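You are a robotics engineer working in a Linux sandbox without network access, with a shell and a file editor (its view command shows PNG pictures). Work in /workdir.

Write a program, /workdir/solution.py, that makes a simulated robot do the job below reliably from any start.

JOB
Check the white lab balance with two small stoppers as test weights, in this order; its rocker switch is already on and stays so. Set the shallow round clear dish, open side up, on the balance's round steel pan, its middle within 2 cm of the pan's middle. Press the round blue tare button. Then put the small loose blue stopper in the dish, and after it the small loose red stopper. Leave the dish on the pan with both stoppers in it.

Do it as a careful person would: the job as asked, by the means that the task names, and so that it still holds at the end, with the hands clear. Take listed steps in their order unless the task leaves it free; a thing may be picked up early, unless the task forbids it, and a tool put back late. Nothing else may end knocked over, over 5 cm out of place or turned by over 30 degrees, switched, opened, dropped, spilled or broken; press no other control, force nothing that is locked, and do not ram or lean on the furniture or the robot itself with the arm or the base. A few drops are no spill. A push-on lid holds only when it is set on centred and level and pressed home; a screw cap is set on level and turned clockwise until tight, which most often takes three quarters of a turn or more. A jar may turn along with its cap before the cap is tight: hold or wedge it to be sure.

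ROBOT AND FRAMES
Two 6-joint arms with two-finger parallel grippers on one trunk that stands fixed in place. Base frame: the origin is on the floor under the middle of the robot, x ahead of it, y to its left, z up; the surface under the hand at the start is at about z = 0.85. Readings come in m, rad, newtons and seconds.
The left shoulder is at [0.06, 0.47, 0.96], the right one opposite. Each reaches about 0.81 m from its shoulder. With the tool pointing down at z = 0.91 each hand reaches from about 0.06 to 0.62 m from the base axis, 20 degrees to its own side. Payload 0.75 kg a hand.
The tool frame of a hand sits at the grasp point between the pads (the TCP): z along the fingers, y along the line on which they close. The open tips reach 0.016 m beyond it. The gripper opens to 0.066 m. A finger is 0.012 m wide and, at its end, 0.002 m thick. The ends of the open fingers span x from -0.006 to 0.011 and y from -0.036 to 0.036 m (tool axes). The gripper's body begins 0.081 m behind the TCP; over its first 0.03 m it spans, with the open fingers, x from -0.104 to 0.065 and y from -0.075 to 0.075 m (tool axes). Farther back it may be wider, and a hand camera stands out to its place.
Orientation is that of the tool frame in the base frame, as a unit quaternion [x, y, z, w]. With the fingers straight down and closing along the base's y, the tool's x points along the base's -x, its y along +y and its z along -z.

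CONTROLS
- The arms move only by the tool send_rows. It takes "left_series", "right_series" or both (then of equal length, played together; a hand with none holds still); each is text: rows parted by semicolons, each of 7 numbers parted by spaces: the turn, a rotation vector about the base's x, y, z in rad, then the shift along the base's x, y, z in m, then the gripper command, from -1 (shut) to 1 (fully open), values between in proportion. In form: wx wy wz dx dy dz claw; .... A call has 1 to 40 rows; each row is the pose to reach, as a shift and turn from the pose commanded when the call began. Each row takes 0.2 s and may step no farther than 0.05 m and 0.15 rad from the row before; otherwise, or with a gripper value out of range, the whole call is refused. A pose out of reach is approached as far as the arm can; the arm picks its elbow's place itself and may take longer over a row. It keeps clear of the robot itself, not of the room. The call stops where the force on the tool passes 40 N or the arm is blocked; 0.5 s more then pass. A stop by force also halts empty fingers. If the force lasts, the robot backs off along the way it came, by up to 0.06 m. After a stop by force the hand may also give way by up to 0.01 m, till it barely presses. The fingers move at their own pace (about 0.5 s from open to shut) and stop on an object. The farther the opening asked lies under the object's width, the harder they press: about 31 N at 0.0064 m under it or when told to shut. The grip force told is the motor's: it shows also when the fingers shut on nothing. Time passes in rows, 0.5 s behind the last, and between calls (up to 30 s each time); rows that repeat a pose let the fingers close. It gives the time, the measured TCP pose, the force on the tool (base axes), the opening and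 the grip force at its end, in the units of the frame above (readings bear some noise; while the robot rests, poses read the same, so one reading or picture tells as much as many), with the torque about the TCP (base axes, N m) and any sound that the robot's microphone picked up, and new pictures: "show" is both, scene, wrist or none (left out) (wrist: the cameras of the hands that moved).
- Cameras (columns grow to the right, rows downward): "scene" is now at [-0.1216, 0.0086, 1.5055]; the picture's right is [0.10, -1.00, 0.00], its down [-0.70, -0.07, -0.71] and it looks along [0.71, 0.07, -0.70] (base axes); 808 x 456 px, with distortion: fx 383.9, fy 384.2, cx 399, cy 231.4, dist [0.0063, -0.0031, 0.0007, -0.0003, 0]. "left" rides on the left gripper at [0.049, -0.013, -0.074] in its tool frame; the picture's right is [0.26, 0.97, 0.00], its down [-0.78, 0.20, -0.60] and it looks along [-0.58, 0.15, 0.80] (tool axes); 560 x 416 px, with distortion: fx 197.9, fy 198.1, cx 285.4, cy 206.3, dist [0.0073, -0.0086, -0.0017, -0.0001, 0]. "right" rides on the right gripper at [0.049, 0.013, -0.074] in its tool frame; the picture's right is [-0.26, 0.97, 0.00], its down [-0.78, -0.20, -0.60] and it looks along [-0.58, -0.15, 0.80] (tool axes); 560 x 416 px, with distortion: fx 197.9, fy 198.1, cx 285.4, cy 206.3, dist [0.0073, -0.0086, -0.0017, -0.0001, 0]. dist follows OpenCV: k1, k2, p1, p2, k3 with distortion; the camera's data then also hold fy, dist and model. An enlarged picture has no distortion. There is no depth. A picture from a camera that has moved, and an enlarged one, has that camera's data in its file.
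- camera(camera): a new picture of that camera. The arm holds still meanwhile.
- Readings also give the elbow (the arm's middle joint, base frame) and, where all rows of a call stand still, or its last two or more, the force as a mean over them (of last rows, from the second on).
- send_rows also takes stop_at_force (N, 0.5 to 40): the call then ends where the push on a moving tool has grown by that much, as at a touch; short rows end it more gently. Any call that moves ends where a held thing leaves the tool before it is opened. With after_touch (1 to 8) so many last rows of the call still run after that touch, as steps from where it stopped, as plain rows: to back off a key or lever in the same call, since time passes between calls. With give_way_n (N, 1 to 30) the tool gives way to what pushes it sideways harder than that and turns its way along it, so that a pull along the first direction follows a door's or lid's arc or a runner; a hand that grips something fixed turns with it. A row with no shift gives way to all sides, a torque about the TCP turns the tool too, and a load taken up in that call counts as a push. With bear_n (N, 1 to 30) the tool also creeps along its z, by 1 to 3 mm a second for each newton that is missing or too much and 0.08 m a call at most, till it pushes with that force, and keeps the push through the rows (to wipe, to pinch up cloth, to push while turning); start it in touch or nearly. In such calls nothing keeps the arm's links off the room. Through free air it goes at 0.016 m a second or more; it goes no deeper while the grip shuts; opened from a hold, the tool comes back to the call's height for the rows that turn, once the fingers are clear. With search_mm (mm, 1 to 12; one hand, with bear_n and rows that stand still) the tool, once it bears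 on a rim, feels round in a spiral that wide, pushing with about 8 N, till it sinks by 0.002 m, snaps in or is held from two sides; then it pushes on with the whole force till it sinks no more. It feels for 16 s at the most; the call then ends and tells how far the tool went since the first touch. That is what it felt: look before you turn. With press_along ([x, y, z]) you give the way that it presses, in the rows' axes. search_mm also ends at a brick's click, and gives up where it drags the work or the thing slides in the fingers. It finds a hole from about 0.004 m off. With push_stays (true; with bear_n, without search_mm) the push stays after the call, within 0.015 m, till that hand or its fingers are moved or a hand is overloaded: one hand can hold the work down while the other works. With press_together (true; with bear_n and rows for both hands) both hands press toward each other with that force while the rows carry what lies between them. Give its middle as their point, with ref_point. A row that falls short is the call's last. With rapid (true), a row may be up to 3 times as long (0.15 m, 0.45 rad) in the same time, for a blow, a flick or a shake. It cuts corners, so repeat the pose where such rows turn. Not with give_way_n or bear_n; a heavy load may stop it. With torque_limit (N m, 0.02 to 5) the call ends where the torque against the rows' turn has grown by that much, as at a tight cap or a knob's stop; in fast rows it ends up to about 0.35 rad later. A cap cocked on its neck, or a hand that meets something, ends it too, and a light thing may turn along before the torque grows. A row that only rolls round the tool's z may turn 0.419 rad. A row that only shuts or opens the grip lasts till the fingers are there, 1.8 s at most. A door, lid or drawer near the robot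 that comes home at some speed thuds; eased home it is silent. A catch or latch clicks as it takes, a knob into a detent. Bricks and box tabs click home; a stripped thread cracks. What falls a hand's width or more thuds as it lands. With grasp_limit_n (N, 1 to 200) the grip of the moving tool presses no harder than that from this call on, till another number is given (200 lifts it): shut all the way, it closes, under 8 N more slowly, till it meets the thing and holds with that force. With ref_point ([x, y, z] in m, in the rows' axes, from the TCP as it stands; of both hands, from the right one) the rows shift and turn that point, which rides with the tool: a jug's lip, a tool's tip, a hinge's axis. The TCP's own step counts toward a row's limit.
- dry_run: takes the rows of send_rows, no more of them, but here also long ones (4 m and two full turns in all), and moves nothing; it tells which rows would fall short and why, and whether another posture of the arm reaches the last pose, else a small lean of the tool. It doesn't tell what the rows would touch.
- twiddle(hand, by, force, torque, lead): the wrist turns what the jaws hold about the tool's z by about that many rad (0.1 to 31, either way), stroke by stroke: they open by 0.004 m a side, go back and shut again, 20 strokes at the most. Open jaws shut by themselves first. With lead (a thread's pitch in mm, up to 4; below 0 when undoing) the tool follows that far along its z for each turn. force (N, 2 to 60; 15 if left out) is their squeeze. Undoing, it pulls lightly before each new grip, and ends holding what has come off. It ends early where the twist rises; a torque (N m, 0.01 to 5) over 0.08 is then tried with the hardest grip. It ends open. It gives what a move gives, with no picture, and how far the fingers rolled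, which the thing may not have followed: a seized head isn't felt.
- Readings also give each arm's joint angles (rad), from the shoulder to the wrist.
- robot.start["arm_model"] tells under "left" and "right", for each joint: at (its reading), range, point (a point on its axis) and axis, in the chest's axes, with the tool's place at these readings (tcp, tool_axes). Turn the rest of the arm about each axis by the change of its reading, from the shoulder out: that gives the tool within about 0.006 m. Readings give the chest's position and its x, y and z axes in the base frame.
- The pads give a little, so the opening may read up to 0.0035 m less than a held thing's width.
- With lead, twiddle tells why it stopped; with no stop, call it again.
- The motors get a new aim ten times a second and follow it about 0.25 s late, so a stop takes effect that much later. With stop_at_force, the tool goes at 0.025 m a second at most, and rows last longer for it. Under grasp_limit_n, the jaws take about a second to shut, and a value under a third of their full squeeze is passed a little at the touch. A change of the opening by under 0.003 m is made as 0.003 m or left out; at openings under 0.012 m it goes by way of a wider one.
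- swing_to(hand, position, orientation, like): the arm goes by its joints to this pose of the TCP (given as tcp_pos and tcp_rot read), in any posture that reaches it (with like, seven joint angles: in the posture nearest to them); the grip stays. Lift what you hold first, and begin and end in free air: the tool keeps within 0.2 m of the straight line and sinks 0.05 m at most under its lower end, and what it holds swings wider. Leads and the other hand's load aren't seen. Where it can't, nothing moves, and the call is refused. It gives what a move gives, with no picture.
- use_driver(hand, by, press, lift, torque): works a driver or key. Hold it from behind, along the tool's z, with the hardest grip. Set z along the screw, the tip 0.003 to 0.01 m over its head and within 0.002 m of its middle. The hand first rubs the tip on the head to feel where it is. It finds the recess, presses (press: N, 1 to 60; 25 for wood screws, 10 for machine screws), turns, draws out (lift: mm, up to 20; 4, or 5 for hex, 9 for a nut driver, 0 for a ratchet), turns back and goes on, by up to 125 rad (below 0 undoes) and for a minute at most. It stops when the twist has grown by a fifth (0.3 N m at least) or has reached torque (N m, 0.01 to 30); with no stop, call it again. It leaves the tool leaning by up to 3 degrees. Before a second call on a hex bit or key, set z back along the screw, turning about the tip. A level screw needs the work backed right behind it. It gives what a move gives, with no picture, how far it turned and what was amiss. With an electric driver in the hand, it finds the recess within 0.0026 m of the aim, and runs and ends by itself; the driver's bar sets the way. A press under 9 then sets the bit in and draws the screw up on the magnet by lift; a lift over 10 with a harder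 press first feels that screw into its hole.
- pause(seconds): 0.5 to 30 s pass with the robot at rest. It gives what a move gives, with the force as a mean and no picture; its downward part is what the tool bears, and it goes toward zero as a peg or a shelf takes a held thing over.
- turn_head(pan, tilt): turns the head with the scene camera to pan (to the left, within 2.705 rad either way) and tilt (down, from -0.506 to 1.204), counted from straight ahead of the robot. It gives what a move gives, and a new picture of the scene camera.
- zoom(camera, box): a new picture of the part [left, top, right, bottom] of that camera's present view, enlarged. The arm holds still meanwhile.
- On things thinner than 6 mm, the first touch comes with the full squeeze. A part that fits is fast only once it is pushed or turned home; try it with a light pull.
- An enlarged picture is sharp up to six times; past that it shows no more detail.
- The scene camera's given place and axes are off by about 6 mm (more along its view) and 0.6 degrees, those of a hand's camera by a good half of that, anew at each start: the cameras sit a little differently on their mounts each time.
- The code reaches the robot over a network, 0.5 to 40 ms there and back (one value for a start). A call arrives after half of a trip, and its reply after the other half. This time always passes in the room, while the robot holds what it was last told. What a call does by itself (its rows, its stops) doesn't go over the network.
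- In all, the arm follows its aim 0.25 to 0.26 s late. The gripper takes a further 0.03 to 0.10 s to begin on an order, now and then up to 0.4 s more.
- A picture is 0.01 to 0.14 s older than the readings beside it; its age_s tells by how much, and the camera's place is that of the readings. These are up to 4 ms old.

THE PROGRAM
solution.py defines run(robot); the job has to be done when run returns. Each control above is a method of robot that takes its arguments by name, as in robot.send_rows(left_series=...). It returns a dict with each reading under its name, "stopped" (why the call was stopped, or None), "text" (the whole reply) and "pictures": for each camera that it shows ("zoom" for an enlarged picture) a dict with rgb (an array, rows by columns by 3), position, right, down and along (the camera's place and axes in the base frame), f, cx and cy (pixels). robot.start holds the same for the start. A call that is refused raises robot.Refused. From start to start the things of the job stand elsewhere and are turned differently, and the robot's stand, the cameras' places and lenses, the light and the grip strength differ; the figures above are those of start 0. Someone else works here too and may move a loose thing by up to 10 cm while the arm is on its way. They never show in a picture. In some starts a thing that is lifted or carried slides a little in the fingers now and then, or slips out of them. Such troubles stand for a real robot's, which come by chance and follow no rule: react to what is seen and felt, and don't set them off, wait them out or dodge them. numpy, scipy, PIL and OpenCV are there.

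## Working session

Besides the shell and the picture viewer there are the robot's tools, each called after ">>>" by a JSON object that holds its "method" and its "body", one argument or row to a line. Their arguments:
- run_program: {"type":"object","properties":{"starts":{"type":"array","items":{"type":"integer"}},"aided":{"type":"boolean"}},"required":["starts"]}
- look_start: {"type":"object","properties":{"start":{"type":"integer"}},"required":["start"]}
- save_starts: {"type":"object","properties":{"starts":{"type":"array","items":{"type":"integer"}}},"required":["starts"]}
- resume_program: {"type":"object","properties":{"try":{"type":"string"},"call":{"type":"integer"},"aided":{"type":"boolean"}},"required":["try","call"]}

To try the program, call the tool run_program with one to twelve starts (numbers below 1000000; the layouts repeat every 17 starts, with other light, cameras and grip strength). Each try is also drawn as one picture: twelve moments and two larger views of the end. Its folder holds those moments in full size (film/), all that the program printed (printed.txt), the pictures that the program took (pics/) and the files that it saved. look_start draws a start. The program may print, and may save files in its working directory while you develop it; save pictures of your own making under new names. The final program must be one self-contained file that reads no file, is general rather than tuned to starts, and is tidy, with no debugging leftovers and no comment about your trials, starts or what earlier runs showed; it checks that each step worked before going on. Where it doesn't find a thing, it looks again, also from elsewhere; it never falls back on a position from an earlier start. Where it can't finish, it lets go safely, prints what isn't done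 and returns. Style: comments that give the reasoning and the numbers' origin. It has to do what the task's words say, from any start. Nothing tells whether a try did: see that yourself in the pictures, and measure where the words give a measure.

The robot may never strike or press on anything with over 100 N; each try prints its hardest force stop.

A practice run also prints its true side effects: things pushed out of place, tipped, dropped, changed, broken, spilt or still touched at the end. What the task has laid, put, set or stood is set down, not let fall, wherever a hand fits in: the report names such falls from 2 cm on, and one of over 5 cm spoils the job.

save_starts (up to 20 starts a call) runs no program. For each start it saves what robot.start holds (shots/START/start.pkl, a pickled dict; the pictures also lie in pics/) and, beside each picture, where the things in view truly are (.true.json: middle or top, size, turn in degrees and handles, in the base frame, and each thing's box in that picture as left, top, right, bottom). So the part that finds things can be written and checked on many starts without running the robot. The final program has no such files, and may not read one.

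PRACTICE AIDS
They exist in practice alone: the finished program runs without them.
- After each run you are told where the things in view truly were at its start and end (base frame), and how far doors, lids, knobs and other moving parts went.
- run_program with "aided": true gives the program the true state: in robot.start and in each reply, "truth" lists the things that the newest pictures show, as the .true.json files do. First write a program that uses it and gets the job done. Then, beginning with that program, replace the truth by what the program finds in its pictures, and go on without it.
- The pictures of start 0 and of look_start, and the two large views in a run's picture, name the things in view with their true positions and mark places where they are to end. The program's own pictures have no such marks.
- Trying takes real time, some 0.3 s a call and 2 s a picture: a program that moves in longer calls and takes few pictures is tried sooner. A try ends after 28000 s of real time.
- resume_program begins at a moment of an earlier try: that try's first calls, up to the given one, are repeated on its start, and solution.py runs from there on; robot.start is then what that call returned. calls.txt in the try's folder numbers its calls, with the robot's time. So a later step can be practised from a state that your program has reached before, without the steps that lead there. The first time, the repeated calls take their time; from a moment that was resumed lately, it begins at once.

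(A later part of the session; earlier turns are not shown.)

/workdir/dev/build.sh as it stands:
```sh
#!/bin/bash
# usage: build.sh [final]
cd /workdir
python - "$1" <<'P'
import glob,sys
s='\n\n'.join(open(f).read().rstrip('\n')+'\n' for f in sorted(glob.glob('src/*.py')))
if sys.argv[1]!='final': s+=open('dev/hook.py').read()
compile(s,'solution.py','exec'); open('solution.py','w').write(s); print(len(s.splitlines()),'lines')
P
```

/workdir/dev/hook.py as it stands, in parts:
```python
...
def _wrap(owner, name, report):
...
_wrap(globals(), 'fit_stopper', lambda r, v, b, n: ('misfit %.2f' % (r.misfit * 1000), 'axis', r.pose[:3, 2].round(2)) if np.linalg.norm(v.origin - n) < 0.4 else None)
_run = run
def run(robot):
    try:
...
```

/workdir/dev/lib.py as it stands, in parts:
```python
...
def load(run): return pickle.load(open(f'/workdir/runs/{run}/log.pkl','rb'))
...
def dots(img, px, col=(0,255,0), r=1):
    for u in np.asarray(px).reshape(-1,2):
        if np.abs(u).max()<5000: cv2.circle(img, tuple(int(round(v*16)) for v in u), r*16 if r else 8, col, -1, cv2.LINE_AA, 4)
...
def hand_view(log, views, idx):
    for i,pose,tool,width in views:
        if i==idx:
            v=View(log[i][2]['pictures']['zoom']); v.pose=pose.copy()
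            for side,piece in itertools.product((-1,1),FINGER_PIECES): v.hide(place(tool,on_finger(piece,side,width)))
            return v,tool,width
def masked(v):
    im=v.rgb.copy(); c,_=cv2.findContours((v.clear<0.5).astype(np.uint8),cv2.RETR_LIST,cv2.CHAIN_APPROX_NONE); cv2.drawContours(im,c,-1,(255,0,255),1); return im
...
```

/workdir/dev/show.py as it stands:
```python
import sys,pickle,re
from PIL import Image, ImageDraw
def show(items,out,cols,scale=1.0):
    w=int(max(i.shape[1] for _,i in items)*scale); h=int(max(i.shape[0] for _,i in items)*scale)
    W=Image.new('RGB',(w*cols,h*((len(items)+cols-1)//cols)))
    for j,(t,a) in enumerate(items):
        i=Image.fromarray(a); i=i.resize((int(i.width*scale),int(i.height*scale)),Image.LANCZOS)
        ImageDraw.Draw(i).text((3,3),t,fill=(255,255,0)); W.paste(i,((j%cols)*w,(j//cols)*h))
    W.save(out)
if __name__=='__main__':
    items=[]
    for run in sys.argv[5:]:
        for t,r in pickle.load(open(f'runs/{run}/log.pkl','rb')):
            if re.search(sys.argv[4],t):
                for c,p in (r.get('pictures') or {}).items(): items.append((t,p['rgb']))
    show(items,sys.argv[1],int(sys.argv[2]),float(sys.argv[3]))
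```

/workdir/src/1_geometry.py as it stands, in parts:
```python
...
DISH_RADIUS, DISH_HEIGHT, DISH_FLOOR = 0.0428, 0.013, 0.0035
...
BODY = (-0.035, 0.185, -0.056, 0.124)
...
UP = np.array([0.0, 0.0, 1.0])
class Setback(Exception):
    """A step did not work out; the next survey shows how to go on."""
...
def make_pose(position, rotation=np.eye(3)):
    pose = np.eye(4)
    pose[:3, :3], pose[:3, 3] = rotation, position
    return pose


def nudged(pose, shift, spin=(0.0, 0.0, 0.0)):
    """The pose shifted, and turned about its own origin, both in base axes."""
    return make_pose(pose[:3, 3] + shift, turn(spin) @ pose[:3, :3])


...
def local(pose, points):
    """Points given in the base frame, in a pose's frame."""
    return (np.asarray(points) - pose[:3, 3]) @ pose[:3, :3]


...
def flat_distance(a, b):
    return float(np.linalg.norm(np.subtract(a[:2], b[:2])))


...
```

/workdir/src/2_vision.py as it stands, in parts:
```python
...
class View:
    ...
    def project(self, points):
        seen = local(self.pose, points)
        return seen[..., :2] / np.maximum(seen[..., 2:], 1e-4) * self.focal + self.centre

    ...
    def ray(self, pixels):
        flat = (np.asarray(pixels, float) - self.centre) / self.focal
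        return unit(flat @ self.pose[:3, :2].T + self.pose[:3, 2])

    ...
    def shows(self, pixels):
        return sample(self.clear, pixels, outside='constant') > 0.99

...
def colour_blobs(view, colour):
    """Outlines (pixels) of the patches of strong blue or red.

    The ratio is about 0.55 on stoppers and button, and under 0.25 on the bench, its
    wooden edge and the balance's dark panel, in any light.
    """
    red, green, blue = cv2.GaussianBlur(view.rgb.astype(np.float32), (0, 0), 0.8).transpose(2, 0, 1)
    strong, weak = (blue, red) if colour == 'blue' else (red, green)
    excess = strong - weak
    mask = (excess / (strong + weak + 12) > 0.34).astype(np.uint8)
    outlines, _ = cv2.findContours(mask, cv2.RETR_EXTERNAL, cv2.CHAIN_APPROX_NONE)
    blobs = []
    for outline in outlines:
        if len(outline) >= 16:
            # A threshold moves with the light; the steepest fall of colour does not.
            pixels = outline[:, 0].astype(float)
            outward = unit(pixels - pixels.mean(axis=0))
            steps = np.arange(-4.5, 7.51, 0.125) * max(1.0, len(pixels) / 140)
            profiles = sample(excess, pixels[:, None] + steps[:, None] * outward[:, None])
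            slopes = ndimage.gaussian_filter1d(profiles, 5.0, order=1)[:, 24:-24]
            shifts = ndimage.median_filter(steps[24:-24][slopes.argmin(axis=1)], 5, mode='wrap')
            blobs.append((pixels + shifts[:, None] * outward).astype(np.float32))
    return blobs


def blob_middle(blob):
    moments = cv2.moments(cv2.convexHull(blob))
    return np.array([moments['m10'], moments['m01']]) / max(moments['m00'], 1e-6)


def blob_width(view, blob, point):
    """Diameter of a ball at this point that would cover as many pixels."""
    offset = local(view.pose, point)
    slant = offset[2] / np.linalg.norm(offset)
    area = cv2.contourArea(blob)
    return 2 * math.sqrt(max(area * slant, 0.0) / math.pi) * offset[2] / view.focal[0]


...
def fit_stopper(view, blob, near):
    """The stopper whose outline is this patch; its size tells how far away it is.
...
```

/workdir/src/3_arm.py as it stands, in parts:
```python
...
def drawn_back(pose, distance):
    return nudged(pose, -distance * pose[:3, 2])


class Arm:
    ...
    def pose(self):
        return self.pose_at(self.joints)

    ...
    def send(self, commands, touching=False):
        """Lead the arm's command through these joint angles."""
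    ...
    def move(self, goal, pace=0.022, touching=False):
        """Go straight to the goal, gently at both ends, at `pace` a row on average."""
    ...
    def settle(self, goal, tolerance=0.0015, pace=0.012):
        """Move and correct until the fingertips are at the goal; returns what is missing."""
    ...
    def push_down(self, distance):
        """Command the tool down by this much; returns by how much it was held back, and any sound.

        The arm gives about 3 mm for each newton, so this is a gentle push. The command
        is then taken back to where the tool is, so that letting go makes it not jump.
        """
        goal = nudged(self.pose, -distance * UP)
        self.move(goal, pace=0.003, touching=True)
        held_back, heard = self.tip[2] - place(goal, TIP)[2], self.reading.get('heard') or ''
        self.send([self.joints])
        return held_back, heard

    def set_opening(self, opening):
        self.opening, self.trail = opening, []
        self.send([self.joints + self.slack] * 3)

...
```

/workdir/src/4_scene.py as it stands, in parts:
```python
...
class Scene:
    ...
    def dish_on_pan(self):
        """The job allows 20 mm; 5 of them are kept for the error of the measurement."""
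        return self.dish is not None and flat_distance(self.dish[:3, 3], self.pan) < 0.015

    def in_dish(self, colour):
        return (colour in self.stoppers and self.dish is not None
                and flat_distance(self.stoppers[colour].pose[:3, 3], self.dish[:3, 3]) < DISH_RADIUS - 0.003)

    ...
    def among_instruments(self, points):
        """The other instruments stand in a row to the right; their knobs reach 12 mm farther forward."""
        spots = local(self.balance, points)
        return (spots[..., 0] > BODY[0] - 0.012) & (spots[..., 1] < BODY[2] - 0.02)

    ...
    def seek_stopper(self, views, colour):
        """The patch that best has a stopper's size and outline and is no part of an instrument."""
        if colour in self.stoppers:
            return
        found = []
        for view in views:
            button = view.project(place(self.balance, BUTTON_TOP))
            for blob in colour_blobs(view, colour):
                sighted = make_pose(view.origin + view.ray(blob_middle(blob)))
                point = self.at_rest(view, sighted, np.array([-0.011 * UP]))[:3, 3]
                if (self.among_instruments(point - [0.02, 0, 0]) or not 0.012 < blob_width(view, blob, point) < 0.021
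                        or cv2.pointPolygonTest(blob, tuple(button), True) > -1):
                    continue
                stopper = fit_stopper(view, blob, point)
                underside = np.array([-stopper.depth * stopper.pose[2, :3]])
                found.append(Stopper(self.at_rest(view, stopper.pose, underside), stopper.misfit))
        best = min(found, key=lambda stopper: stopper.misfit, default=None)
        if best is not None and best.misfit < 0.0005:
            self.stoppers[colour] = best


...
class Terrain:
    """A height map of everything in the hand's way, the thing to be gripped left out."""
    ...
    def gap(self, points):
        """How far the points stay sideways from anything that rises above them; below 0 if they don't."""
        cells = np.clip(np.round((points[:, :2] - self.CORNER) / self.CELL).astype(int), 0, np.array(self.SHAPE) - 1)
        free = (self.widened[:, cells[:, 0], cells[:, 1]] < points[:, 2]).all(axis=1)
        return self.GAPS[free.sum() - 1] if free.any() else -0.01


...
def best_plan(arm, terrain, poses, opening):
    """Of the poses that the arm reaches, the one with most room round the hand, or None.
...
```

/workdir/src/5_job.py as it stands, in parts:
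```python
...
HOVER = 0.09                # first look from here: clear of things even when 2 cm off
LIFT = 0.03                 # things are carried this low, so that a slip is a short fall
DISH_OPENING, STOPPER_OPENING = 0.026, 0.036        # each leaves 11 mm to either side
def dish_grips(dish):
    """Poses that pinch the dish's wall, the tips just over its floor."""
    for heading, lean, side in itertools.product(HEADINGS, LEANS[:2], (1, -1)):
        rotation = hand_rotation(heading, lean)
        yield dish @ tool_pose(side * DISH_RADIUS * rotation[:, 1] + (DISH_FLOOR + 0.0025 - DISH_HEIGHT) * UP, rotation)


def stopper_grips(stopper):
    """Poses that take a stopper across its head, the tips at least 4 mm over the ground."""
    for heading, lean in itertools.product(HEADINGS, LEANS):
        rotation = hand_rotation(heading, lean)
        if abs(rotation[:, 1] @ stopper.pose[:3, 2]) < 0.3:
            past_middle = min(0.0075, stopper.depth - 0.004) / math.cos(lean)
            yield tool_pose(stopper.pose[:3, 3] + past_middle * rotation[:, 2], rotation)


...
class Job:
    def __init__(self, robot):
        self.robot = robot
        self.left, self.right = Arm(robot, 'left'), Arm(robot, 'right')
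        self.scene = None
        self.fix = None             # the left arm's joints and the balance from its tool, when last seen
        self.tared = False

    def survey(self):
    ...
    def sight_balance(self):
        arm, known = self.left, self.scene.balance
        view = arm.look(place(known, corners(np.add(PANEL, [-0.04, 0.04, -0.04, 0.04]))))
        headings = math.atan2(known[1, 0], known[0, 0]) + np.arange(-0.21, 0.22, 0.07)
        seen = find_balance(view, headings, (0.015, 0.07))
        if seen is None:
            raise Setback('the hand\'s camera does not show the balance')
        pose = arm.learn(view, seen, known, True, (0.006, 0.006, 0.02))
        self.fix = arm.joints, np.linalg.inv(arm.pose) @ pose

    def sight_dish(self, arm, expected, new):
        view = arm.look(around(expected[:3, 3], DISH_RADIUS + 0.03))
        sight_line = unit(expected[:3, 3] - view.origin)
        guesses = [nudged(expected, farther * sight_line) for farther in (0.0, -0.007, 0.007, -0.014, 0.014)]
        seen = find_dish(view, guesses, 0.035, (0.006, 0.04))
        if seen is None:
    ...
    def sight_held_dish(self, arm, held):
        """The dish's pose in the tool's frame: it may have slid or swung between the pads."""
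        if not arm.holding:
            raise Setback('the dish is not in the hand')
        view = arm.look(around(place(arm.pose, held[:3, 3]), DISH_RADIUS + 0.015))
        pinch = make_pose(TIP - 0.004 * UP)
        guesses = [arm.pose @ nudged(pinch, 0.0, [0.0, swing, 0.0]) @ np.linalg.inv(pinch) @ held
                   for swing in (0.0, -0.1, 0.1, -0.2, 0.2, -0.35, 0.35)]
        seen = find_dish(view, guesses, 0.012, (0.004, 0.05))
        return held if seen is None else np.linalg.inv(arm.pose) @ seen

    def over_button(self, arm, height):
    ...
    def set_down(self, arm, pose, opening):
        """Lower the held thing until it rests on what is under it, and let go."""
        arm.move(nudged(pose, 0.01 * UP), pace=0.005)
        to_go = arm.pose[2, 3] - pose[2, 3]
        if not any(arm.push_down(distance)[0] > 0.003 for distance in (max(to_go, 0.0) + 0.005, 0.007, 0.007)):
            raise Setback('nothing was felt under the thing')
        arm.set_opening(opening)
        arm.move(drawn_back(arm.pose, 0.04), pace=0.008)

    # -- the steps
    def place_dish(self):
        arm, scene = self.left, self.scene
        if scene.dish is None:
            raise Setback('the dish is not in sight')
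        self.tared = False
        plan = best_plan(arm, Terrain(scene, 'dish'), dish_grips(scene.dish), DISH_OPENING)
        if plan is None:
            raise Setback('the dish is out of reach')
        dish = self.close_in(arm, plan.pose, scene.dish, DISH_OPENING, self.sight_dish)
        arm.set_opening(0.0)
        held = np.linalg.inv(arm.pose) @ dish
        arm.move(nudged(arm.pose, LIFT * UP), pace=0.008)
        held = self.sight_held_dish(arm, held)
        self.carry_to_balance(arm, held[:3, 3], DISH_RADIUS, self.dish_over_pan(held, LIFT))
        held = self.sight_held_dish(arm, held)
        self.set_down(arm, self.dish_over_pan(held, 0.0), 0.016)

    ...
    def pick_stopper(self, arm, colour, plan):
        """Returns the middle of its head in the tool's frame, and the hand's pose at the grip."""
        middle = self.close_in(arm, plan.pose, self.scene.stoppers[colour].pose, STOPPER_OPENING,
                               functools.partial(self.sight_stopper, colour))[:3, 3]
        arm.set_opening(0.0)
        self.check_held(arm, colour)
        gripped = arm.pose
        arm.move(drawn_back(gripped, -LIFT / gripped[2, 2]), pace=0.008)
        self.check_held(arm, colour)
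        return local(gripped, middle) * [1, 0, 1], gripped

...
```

View /tmp/a.png

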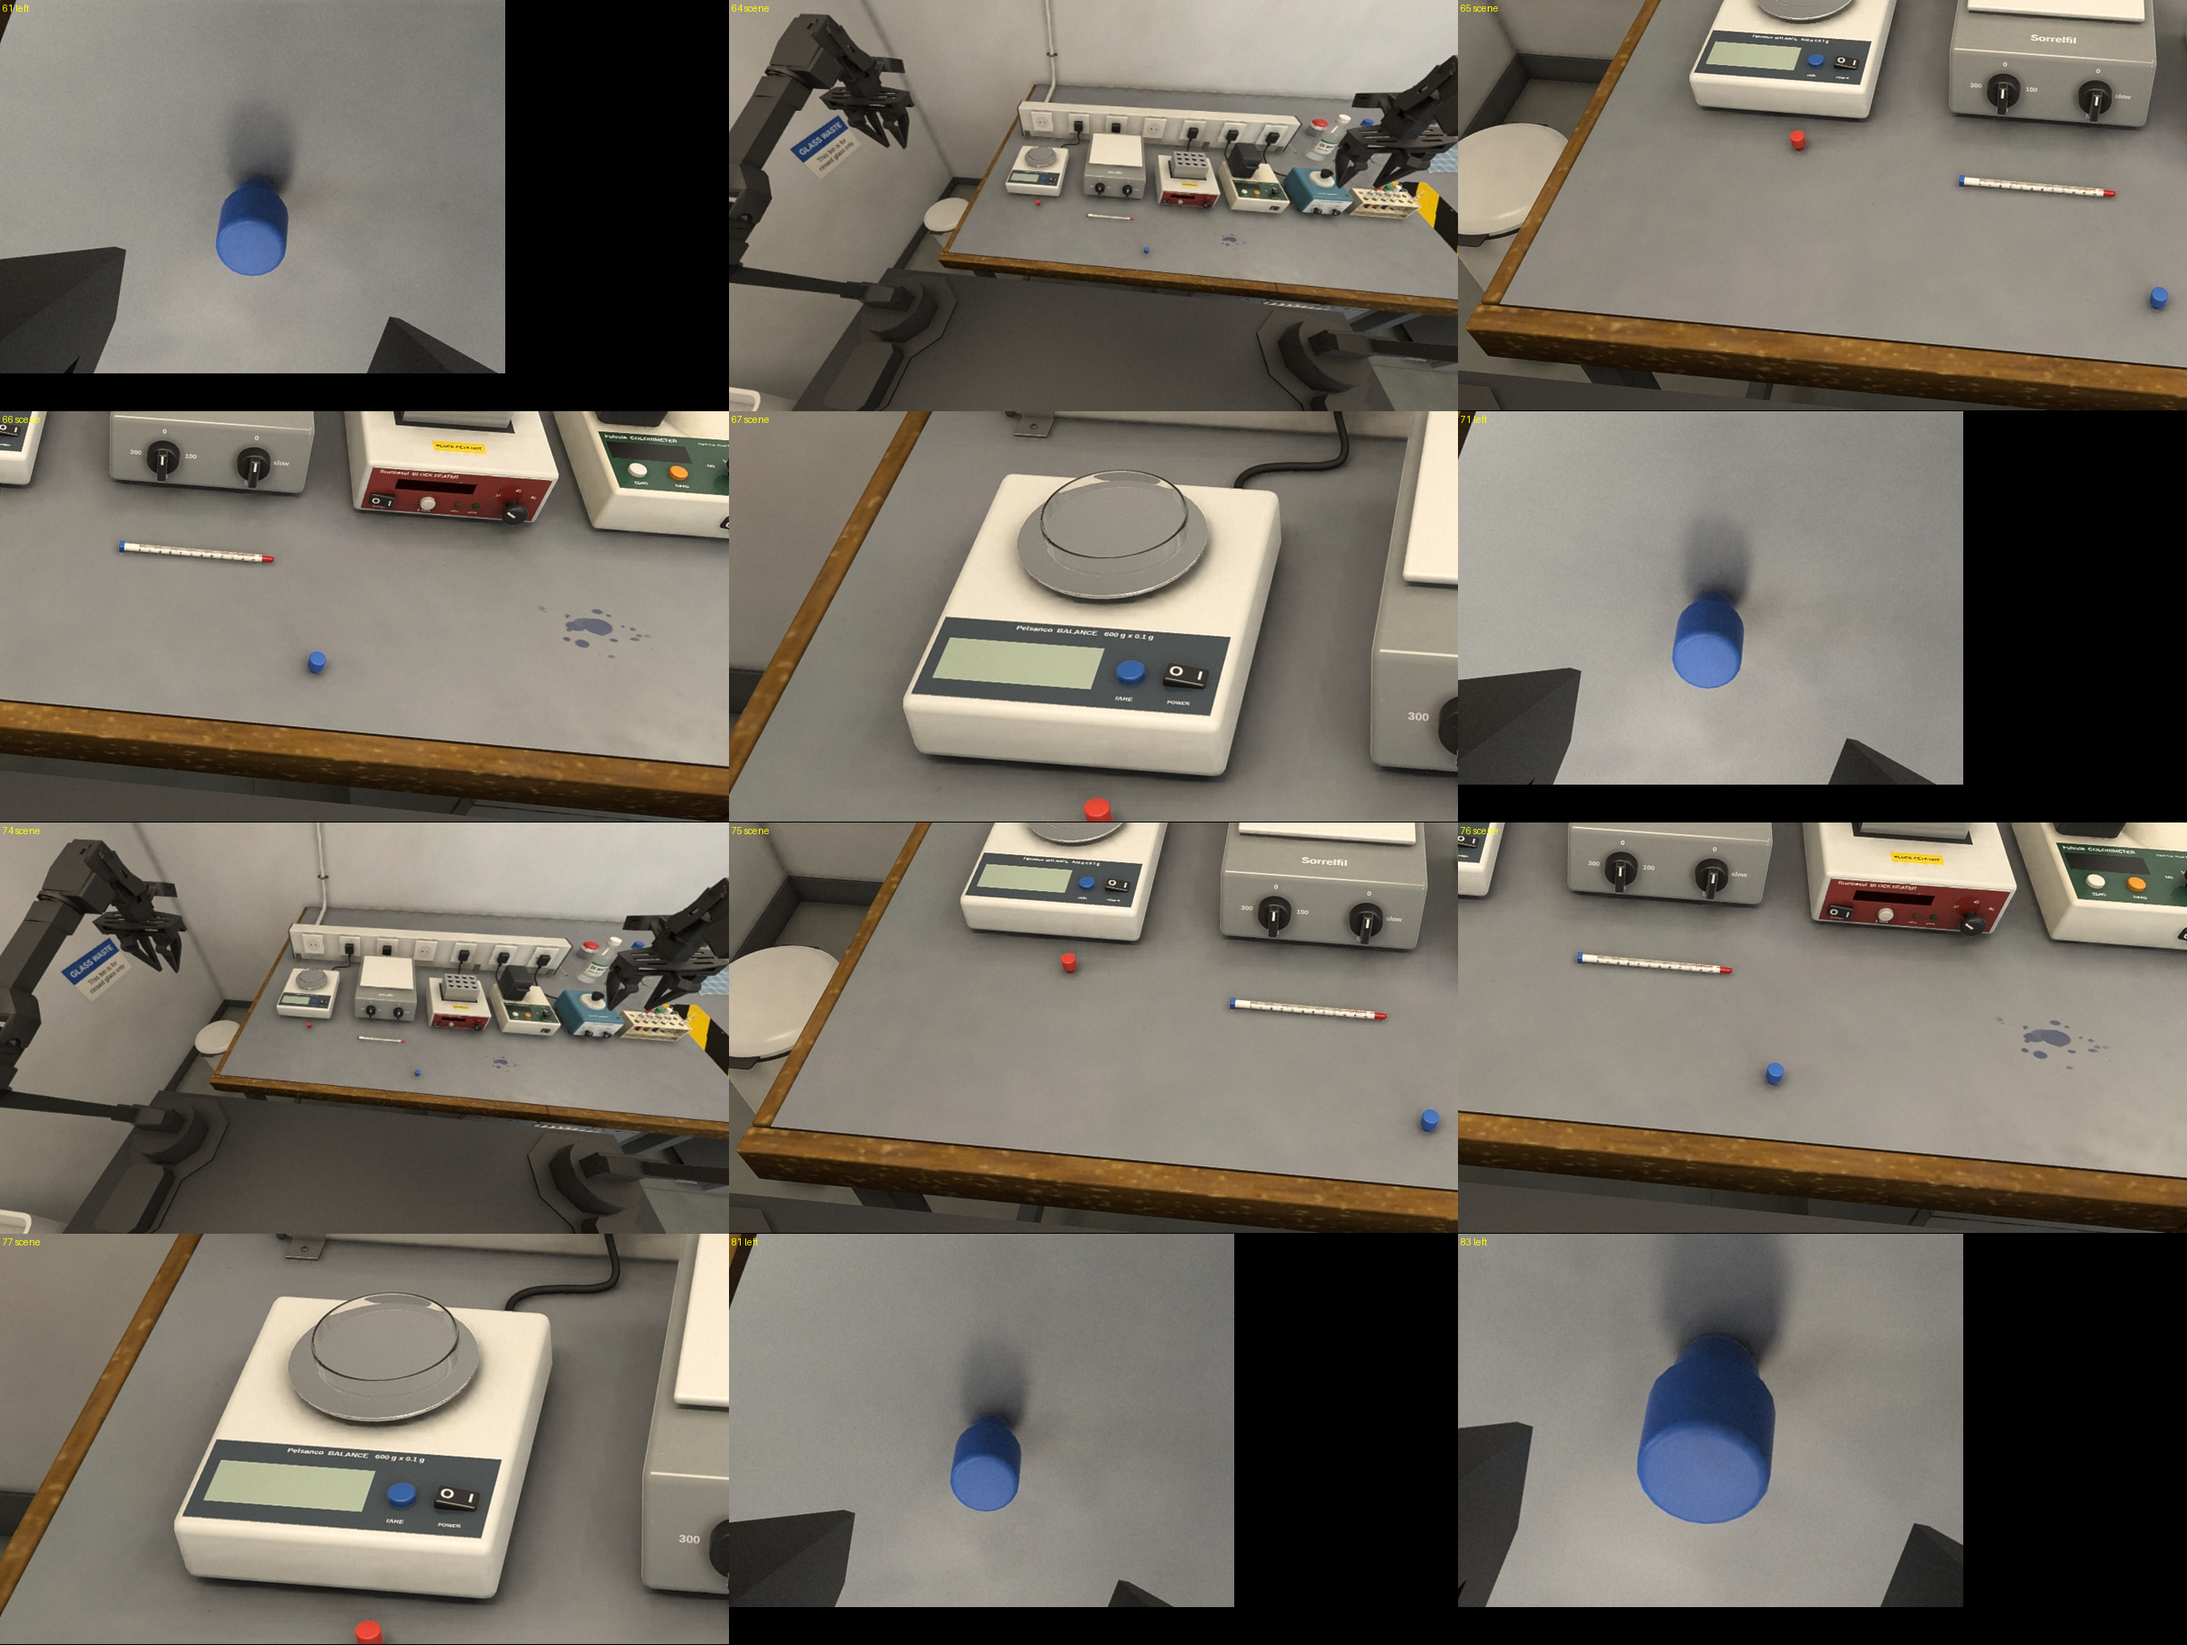

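```bash
cd /workdir; cat > /tmp/t.py <<'P'
exec(open('/workdir/dev/lib.py').read())
log,views=load('007_start12'); items=[]
for idx in (61,71,81,83):
    v,tool,w=hand_view(log,views,idx)
    exp=np.array([0.2915,-0.114,0.863]); d=np.linalg.norm(exp-v.origin)
    im=masked(v)
    for b in colour_blobs(v,'blue'):
        p=v.origin+d*v.ray(blob_middle(b)); print(idx,len(b),blob_width(v,b,p),v.shows(b).all(), fit_stopper(v,b,p).misfit)
        dots(im,b,(0,255,0),0)
    r,g,bl=cv2.GaussianBlur(v.rgb.astype(np.float32),(0,0),0.8).transpose(2,0,1)
    ratio=(bl-r)/(bl+r+12)
    c=v.project(exp).astype(int); print(ratio[c[1]-40:c[1]+60:8,c[0]].round(2), v.rgb[c[1]-40:c[1]+60:8,c[0]].tolist(), np.median(v.rgb.reshape(-1,3),axis=0))
    items.append((str(idx),im))
show(items,'/tmp/a.png',2,1.0)
P
python /tmp/t.py
```

```text
61 364 0.01177824009862576 True 0.000248485905773022
[ 0.42  0.44  0.44  0.47  0.35  0.31  0.31  0.3   0.3   0.29  0.29  0.05 -0.05] [[32, 49, 87], [30, 49, 84], [30, 50, 88], [35, 65, 114], [75, 104, 163], [86, 114, 170], [89, 117, 175], [94, 119, 179], [92, 120, 177], [96, 120, 176], [96, 124, 181], [161, 165, 174], [165, 158, 149]] [138. 135. 129.]
71 346 0.011654841632370443 True 0.00022850147071221306
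[0.42 0.42 0.43 0.44 0.45 0.35 0.31 0.31 0.31 0.3  0.3  0.3  0.03] [[33, 51, 88], [33, 52, 91], [35, 58, 94], [30, 50, 90], [39, 67, 120], [87, 117, 183], [97, 126, 189], [97, 127, 191], [97, 127, 192], [99, 129, 191], [101, 131, 193], [102, 133, 196], [176, 175, 180]] [153. 149. 143.]
81 374 0.012111644213802656 True 0.0002228293419771347
[ 0.42  0.42  0.44  0.44  0.35  0.34  0.32  0.32  0.31  0.3   0.3   0.31 -0.04] [[35, 51, 88], [34, 52, 90], [32, 52, 90], [34, 55, 93], [70, 95, 149], [76, 107, 160], [79, 104, 161], [84, 113, 168], [86, 111, 166], [88, 114, 169], [88, 114, 168], [85, 113, 170], [153, 152, 140]] [133. 130. 125.]
83 731 0.01281020147783701 True 0.00011386399691527333
[0.44 0.46 0.45 0.39 0.32 0.26 0.27 0.26 0.27 0.26 0.26 0.26 0.27] [[30, 51, 88], [25, 45, 82], [35, 59, 102], [56, 79, 137], [76, 100, 153], [89, 107, 154], [90, 111, 159], [93, 113, 164], [89, 114, 164], [95, 117, 169], [96, 116, 166], [95, 118, 167], [90, 111, 163]] [138. 135. 130.]
```

```bash
cd /workdir; grep -E '^\[(2[7-9]|3[0-3]|6[2-6]|7[0-7]) ' runs/007_start0/notes.txt | cut -c1-200; echo;  grep -E '^\[(1[5-9]|2[0-9]|30) ' runs/007_start1/notes.txt | cut -c1-200; grep -h push_down runs/007*/notes.txt | cut -c1-120
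```

```text
[27 33s] move l to [0.608 0.263 0.944] err [-0.2 -1.8 -9.2] rot 1.0 F [-23.5   7.   -5.3] w 0.0024 
[28 33s] sight_held_dish [-0.5 39.3  6.8] was [-0.1 39.3  7.3] n [-0.296  0.011 -0.955] was [-0.309  0.012 -0.951]
[29 34s] move l to [0.608 0.263 0.923] err [ 1.9 -0.3  2. ] rot 0.6 F [ 8.3 -3.6  5.4] w 0.0024 
[30 36s] move l to [0.61  0.263 0.908] err [ 4.7 -1.  11.4] rot 1.9 F [ 6.2 -2.7 21.5] w 0.0021 
[31 37s] push_down held back 11.4  tip [0.6146 0.2619 0.9197] F [-6.5  2.   6.3] 
[32 39s] set_opening 0.016 w 0.0164 grip 0.3 
[33 40s] move l to [0.602 0.264 0.959] err [  0.   -0.4 -15.4] rot 1.8 F [-0.7  0.4 -8.6] w 0.0161 
[62 78s] move l to [0.45  0.028 0.884] err [ 1.6 -0.3  2.3] rot 0.5 F [-4.3  6.1 -5.9] w 0.036 
[63 78s] fit_stopper misfit 0.07 axis [0. 0. 1.]
[63 78s] learn seen [0.4551 0.0235 0.8647] n [0. 0. 1.] -> [0.4542 0.0222 0.863 ] belief [ 12 -13   0  16   3   2   0   0  -4]
[64 80s] move l to [0.456 0.02  0.856] err [ 0.6 -1.2 -0.2] rot 0.7 F [-9.   9.   2.6] w 0.036 
[65 81s] set_opening 0.0 w 0.0129 grip 30.8 
[66 83s] move l to [0.449 0.027 0.884] err [-0.6  0.1 -4.8] rot 0.6 F [ 14.6 -17.5  -3.1] w 0.0129 
[66 83s] best_plan left gap 0.012 heading -10 lean 21 margin 0.47
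[70 92s] move l to [0.643 0.302 0.959] err [ 1.8 -0.5  2.7] rot 1.2 F [-25.8   6.4  -6.7] w 0.0126 
[71 92s] learn seen [0.6235 0.3054 0.9294] n [-0.013  0.008  1.   ] -> [0.6234 0.3056 0.9282] belief [ 12 -12   1  15   3   1   0   0  -4]
[72 94s] move l to [0.642 0.301 0.933] err [ 0.1  2.2 -3.3] rot 0.4 F [ 5.2 -1.4  6.1] w 0.0126 
[73 95s] move l to [0.642 0.303 0.918] err [ 1.2 -0.4  3.2] rot 0.8 F [17.  -4.7 15.2] w 0.0126 
[74 96s] push_down held back 3.2  tip [0.6433 0.3025 0.9214] F [13.6 -3.6  5.2] 
[75 98s] set_opening 0.026 w 0.0255 grip 0.1 
[76 100s] move l to [0.629 0.304 0.959] err [ -2.4   0.6 -10.4] rot 1.3 F [ 3.2  0.  -7.7] w 0.0255 
[77 101s] move l to [0.601 0.309 1.02 ] err [ 3.4 -1.3 -0.3] rot 0.3 F [ 2.1 -0.1 -7.3] w 0.0255 

[15 19s] learn seen [0.2974 0.0854 0.8682] n [-0.02   0.042  0.999] -> [0.2954 0.0883 0.8628] belief [-14 -16  -2  95 -34  44   0   0  -5]
[16 21s] move l to [0.322 0.124 0.884] err [0.9 0.9 1.6] rot 0.3 F [-6.  10.1  1.4] w 0.026 
[17 21s] learn seen [0.2964 0.0892 0.8644] n [-0.012  0.037  0.999] -> [0.2953 0.0885 0.8628] belief [-11 -13  -3  93 -33  49   0   0  -5]
[18 23s] move l to [0.328 0.116 0.856] err [0.8 0.2 0.8] rot 0.5 F [-6.6  7.4  3.5] w 0.026 
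[19 24s] set_opening 0.0 w 0.0017 grip 33.1 
[20 26s] move l to [0.33  0.115 0.886] err [-0.7  0.3 -1.9] rot 0.4 F [ 0.5 -1.4 -9.8] w 0.0017 
[21 26s] sight_held_dish [  5.3 -40.6   8.6] was [  3.2 -44.1   9.3] n [-0.324  0.007 -0.946] was [-0.355 -0.005 -0.935]
[22 28s] move l to [0.401 0.286 0.885] err [-2.8  0.5 -1.8] rot 0.4 F [12.8 -8.6 -4.6] w 0.0017 
[23 30s] move l to [0.402 0.285 0.947] err [-0.8 -0.4 -0.4] rot 0.2 F [ 2.5 -2.3 -8.8] w 0.0017 
[24 33s] move l to [0.644 0.283 0.944] err [-0.2 -0.9 -4.8] rot 0.4 F [-25.9   7.7  -6.3] w 0.0017 
[25 33s] sight_held_dish [  4.1 -40.4   6.4] was [  5.3 -40.6   8.6] n [-0.278 -0.006 -0.961] was [-0.324  0.007 -0.946]
[26 34s] move l to [0.643 0.283 0.921] err [ 1.1 -0.9  1.9] rot 0.8 F [-24.    7.1   0.5] w 0.0018 
[27 36s] move l to [0.644 0.282 0.906] err [ 3.9  0.3 15. ] rot 2.1 F [ 9.9 -2.5 22.4] w 0.002 
[28 37s] push_down held back 15.0  tip [0.6487 0.2809 0.921 ] F [-2.2  0.9  4. ] 
[29 38s] set_opening 0.016 w 0.0158 grip 0.0 
[30 40s] move l to [0.636 0.286 0.959] err [ -0.1   1.4 -13.8] rot 1.8 F [12.  -3.8 -3.8] w 0.0158 
[31 37s] push_down held back 11.4  tip [0.6146 0.2619 0.9197] F [-6.5  2.   6.3] 
[50 61s] push_down held back 20.0 click tip [0.5155 0.265  0.9095] F [-5.6  2.3 -2.3] 
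[74 96s] push_down held back 3.2  tip [0.6433 0.3025 0.9214] F [13.6 -3.6  5.2] 
[99 129s] push_down held back 3.6  tip [0.6183 0.294  0.9254] F [ 6.4 -1.8  4.2] 
[28 37s] push_down held back 15.0  tip [0.6487 0.2809 0.921 ] F [-2.2  0.9  4. ] 
[45 59s] push_down held back 21.8 click tip [0.5209 0.2147 0.9082] F [1.4 0.7 0.7] 
[69 94s] push_down held back 4.4  tip [0.6457 0.2317 0.9212] F [-8.6  2.8 -3.3] 
[96 127s] push_down held back 6.6  tip [0.616  0.2421 0.9247] F [ 0.2 -0.5 -1.6] 
[32 40s] push_down held back 9.0  tip [0.6446 0.2974 0.9179] F [-14.1   4.3  -0.1] 
[51 65s] push_down held back 23.7 click tip [0.5072 0.2317 0.9076] F [-5.5  2.  -0.1] 
[96 136s] push_down held back 1.9  tip [0.6477 0.2532 0.9205] F [ 3.4 -0.5 -1.2] 
[98 138s] push_down held back 7.7  tip [0.6525 0.2507 0.9218] F [-9.9  3.4 -5.1] 
[122 170s] push_down held back 3.8  tip [0.6246 0.2583 0.9227] F [-1.8  0.4  1.2] 
[30 40s] push_down held back 11.8  tip [0.6352 0.2855 0.9193] F [-18.7   5.1  -4.1] 
[49 64s] push_down held back 18.2 click tip [0.5029 0.2133 0.9071] F [ 1.3 -1.2  2.7] 
[75 100s] push_down held back 2.9  tip [0.6381 0.2395 0.9229] F [ 1.8 -1.1 -1.4] 
[77 102s] push_down held back 7.0  tip [0.6421 0.238  0.9234] F [-0.2  0.8 -3.1] 
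[99 128s] push_down held back 9.5  tip [0.5916 0.2133 0.9203] F [15.5 -7.4  4.2] 
[118 152s] push_down held back 21.2 click tip [0.4991 0.2181 0.9079] F [ 6.2 -3.7  3.4] 
[144 185s] push_down held back 4.5  tip [0.5983 0.2532 0.9207] F [-5.1  1.5 -3.8] 
```

```bash
cd /workdir; python - <<'P'
import re
def sub(f,a,b):
    s=open(f).read(); assert s.count(a)==1,(f,a,s.count(a)); open(f,'w').write(s.replace(a,b))

sub('src/2_vision.py','''    """Outlines (pixels) of the patches of strong blue or red.

    The ratio is about 0.55 on stoppers and button, and under 0.25 on the bench, its
    wooden edge and the balance's dark panel, in any light.
    """
    red, green, blue = cv2.GaussianBlur(view.rgb.astype(np.float32), (0, 0), 0.8).transpose(2, 0, 1)
    strong, weak = (blue, red) if colour == 'blue' else (red, green)
    excess = strong - weak
    mask = (excess / (strong + weak + 12) > 0.34).astype(np.uint8)
    outlines, _ = cv2.findContours(mask, cv2.RETR_EXTERNAL, cv2.CHAIN_APPROX_NONE)
    blobs = []
    for outline in outlines:
''','''    """Outlines (pixels) of the patches of strong blue or red.

    The purity is about 0.5 on stoppers and button, and under 0.25 on the bench, its
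    wooden edge and the balance's dark panel. Gloss can bring a stopper's top down to
    0.25 as well, so each strong patch is also given with the paler colour next to it.
    """
    rgb = cv2.GaussianBlur(view.rgb.astype(np.float32), (0, 0), 0.8)
    # Most of any picture is grey or white, which tells the camera's colour cast.
    cast = np.median((rgb + 1) / (rgb + 1).mean(axis=2, keepdims=True), axis=(0, 1))
    red, green, blue = (rgb / cast).transpose(2, 0, 1)
    strong, weak = (blue, red) if colour == 'blue' else (red, green)
    excess = strong - weak
    purity = excess / (strong + weak + 12)
    cores = purity > 0.34
    outlines = [outline for mask in (cores, ndimage.binary_propagation(cores, mask=purity > 0.17))
                for outline in cv2.findContours(mask.astype(np.uint8), cv2.RETR_EXTERNAL, cv2.CHAIN_APPROX_NONE)[0]]
    blobs = []
    for outline in outlines:
''')
sub('src/4_scene.py','''        """The other instruments stand in a row to the right; their knobs reach 12 mm farther forward."""
        spots = local(self.balance, points)
        return (spots[..., 0] > BODY[0] - 0.012) & (spots[..., 1] < BODY[2] - 0.02)''','''        """The other instruments stand in a row to the right, their knobs in line with the balance's front."""
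        spots = local(self.balance, points)
        return (spots[..., 0] > BODY[0] - 0.002) & (spots[..., 1] < BODY[2] - 0.02)''')
sub('src/4_scene.py','self.among_instruments(point - [0.02, 0, 0])','self.among_instruments(point - [0.01, 0, 0])')
sub('src/4_scene.py','''        """How far the points stay sideways from anything that rises above them; below 0 if they don't."""''','''        """How far the points stay sideways from anything that rises above them.

        Where some of them are buried it is below zero, the more so the more are.
        """''')
sub('src/4_scene.py','''        free = (self.widened[:, cells[:, 0], cells[:, 1]] < points[:, 2]).all(axis=1)
        return self.GAPS[free.sum() - 1] if free.any() else -0.01''','''        buried = self.widened[:, cells[:, 0], cells[:, 1]] >= points[:, 2]
        free = ~buried.any(axis=1)
        return self.GAPS[free.sum() - 1] if free.any() else -0.005 - 0.1 * buried[0].mean()''')

sub('src/3_arm.py','''        The arm gives about 3 mm for each newton, so this is a gentle push. The command
        is then taken back to where the tool is, so that letting go makes it not jump.
        """''','''        The arm gives about 1 mm for each newton, so this is a gentle push. The load is
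        then taken off again, so that opening fingers drag nothing along.
        """''')
sub('src/3_arm.py','''        self.send([self.joints])
        return held_back, heard''','''        self.move(nudged(self.pose, 0.0007 * UP), touching=True)
        return held_back, heard''')

sub('src/5_job.py','LIFT = 0.03                 # things are carried this low, so that a slip is a short fall','LIFT = 0.035                # carrying height: over a 19 mm stopper, yet a slip is a short fall')
sub('src/5_job.py','(DISH_FLOOR + 0.0025 - DISH_HEIGHT)','(DISH_FLOOR + 0.0035 - DISH_HEIGHT)')
sub('src/5_job.py','min(0.0075, stopper.depth - 0.004)','min(0.005, stopper.depth - 0.004)')
sub('src/5_job.py','''        return held if seen is None else np.linalg.inv(arm.pose) @ seen
''','''        if seen is None:
            return held
        seen = np.linalg.inv(arm.pose) @ seen
        # From so near, the wall shows several lines: tilt and height are only good to
        # 7 degrees and 8 mm. Within that, the dish is taken to have stayed in its plane.
        x, y, rise = local(held, seen[:3, 3])
        if abs(rise) < 0.008 and seen[:3, 2] @ held[:3, 2] > math.cos(0.13):
            return held @ make_pose([x, y, 0.0])
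        return seen
''')
sub('src/5_job.py','''        arm.move(nudged(pose, 0.01 * UP), pace=0.005)
        to_go = arm.pose[2, 3] - pose[2, 3]
        if not any(arm.push_down(distance)[0] > 0.003 for distance in (max(to_go, 0.0) + 0.005, 0.007, 0.007)):
            raise Setback('nothing was felt under the thing')
        arm.set_opening(opening)
        arm.move(drawn_back(arm.pose, 0.04), pace=0.008)
''','''        arm.move(nudged(pose, 0.012 * UP), pace=0.005)
        to_go = max(0.0, arm.pose[2, 3] - pose[2, 3])
        if not any(arm.push_down(distance)[0] > 0.0015 for distance in (to_go + 0.003, 0.005, 0.005, 0.005)):
            raise Setback('nothing was felt under the thing')
        arm.set_opening(opening)
        # Straight up: on a slant the elbow would start before the shoulder and dip the tips.
        arm.move(nudged(arm.pose, 0.04 * UP), pace=0.008)
''')
sub('src/5_job.py','''        self.tared = False
        plan = best_plan(arm, Terrain(scene, 'dish')''','''        # With a stopper in it the dish has had its tare; a second one would cancel the stopper's weight.
        self.tared = self.tared and scene.in_dish('blue')
        plan = best_plan(arm, Terrain(scene, 'dish')''')
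sub('src/5_job.py','''        arm.move(nudged(arm.pose, LIFT * UP), pace=0.008)
        held = self.sight''','''        arm.settle(nudged(arm.pose, LIFT * UP), 0.005, pace=0.008)
        held = self.sight''')
sub('src/5_job.py','''        arm.move(drawn_back(gripped, -LIFT / gripped[2, 2]), pace=0.008)''','''        arm.settle(drawn_back(gripped, -LIFT / gripped[2, 2]), 0.005, pace=0.008)''')
sub('src/4_scene.py','''        """The job allows 20 mm; 5 of them are kept for the error of the measurement."""
        return self.dish is not None and flat_distance(self.dish[:3, 3], self.pan) < 0.015''','''        """The job allows 20 mm; 4 of them are kept for the error of the measurement."""
        return self.dish is not None and flat_distance(self.dish[:3, 3], self.pan) < 0.016''')
sub('dev/hook.py',"_run = run\n","""for _n in ('sight_stopper', 'sight_dish', 'sight_balance', 'close_in', 'set_down', 'check_held', 'place_dish', 'press_tare', 'load', 'hand_over', 'let_go'):
    _wrap(Job, _n, lambda *a, **k: None)
_run = run
""")
P
python /tmp/t.py | grep -v '^\['; dev/build.sh; ls shots | tr '\n' ' '
```

```text
61 474 0.014052933479054055 True 0.00010293567815560066
61 274 0.0174778995815388 True 7.038731824565699e-05
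71 512 0.013813149209654459 True 0.00011334577030025943
71 271 0.01747735112726204 True 7.126921591153369e-05
81 403 0.015687957914723917 True 8.50210781971758e-05
81 268 0.017471881583583895 True 6.84408741980279e-05
83 18 0.0008047891342133612 True 0.01670465973018147
83 24 0.00016544999202807386 True 0.01718183928576441
83 789 0.012267784238955252 True 6.33988595568192e-05
83 530 0.017771275592929216 True 6.147298099721274e-05
1302 lines
0 1 10 11 12 13 14 15 16 2 3 4 5 6 7 8 9 
```

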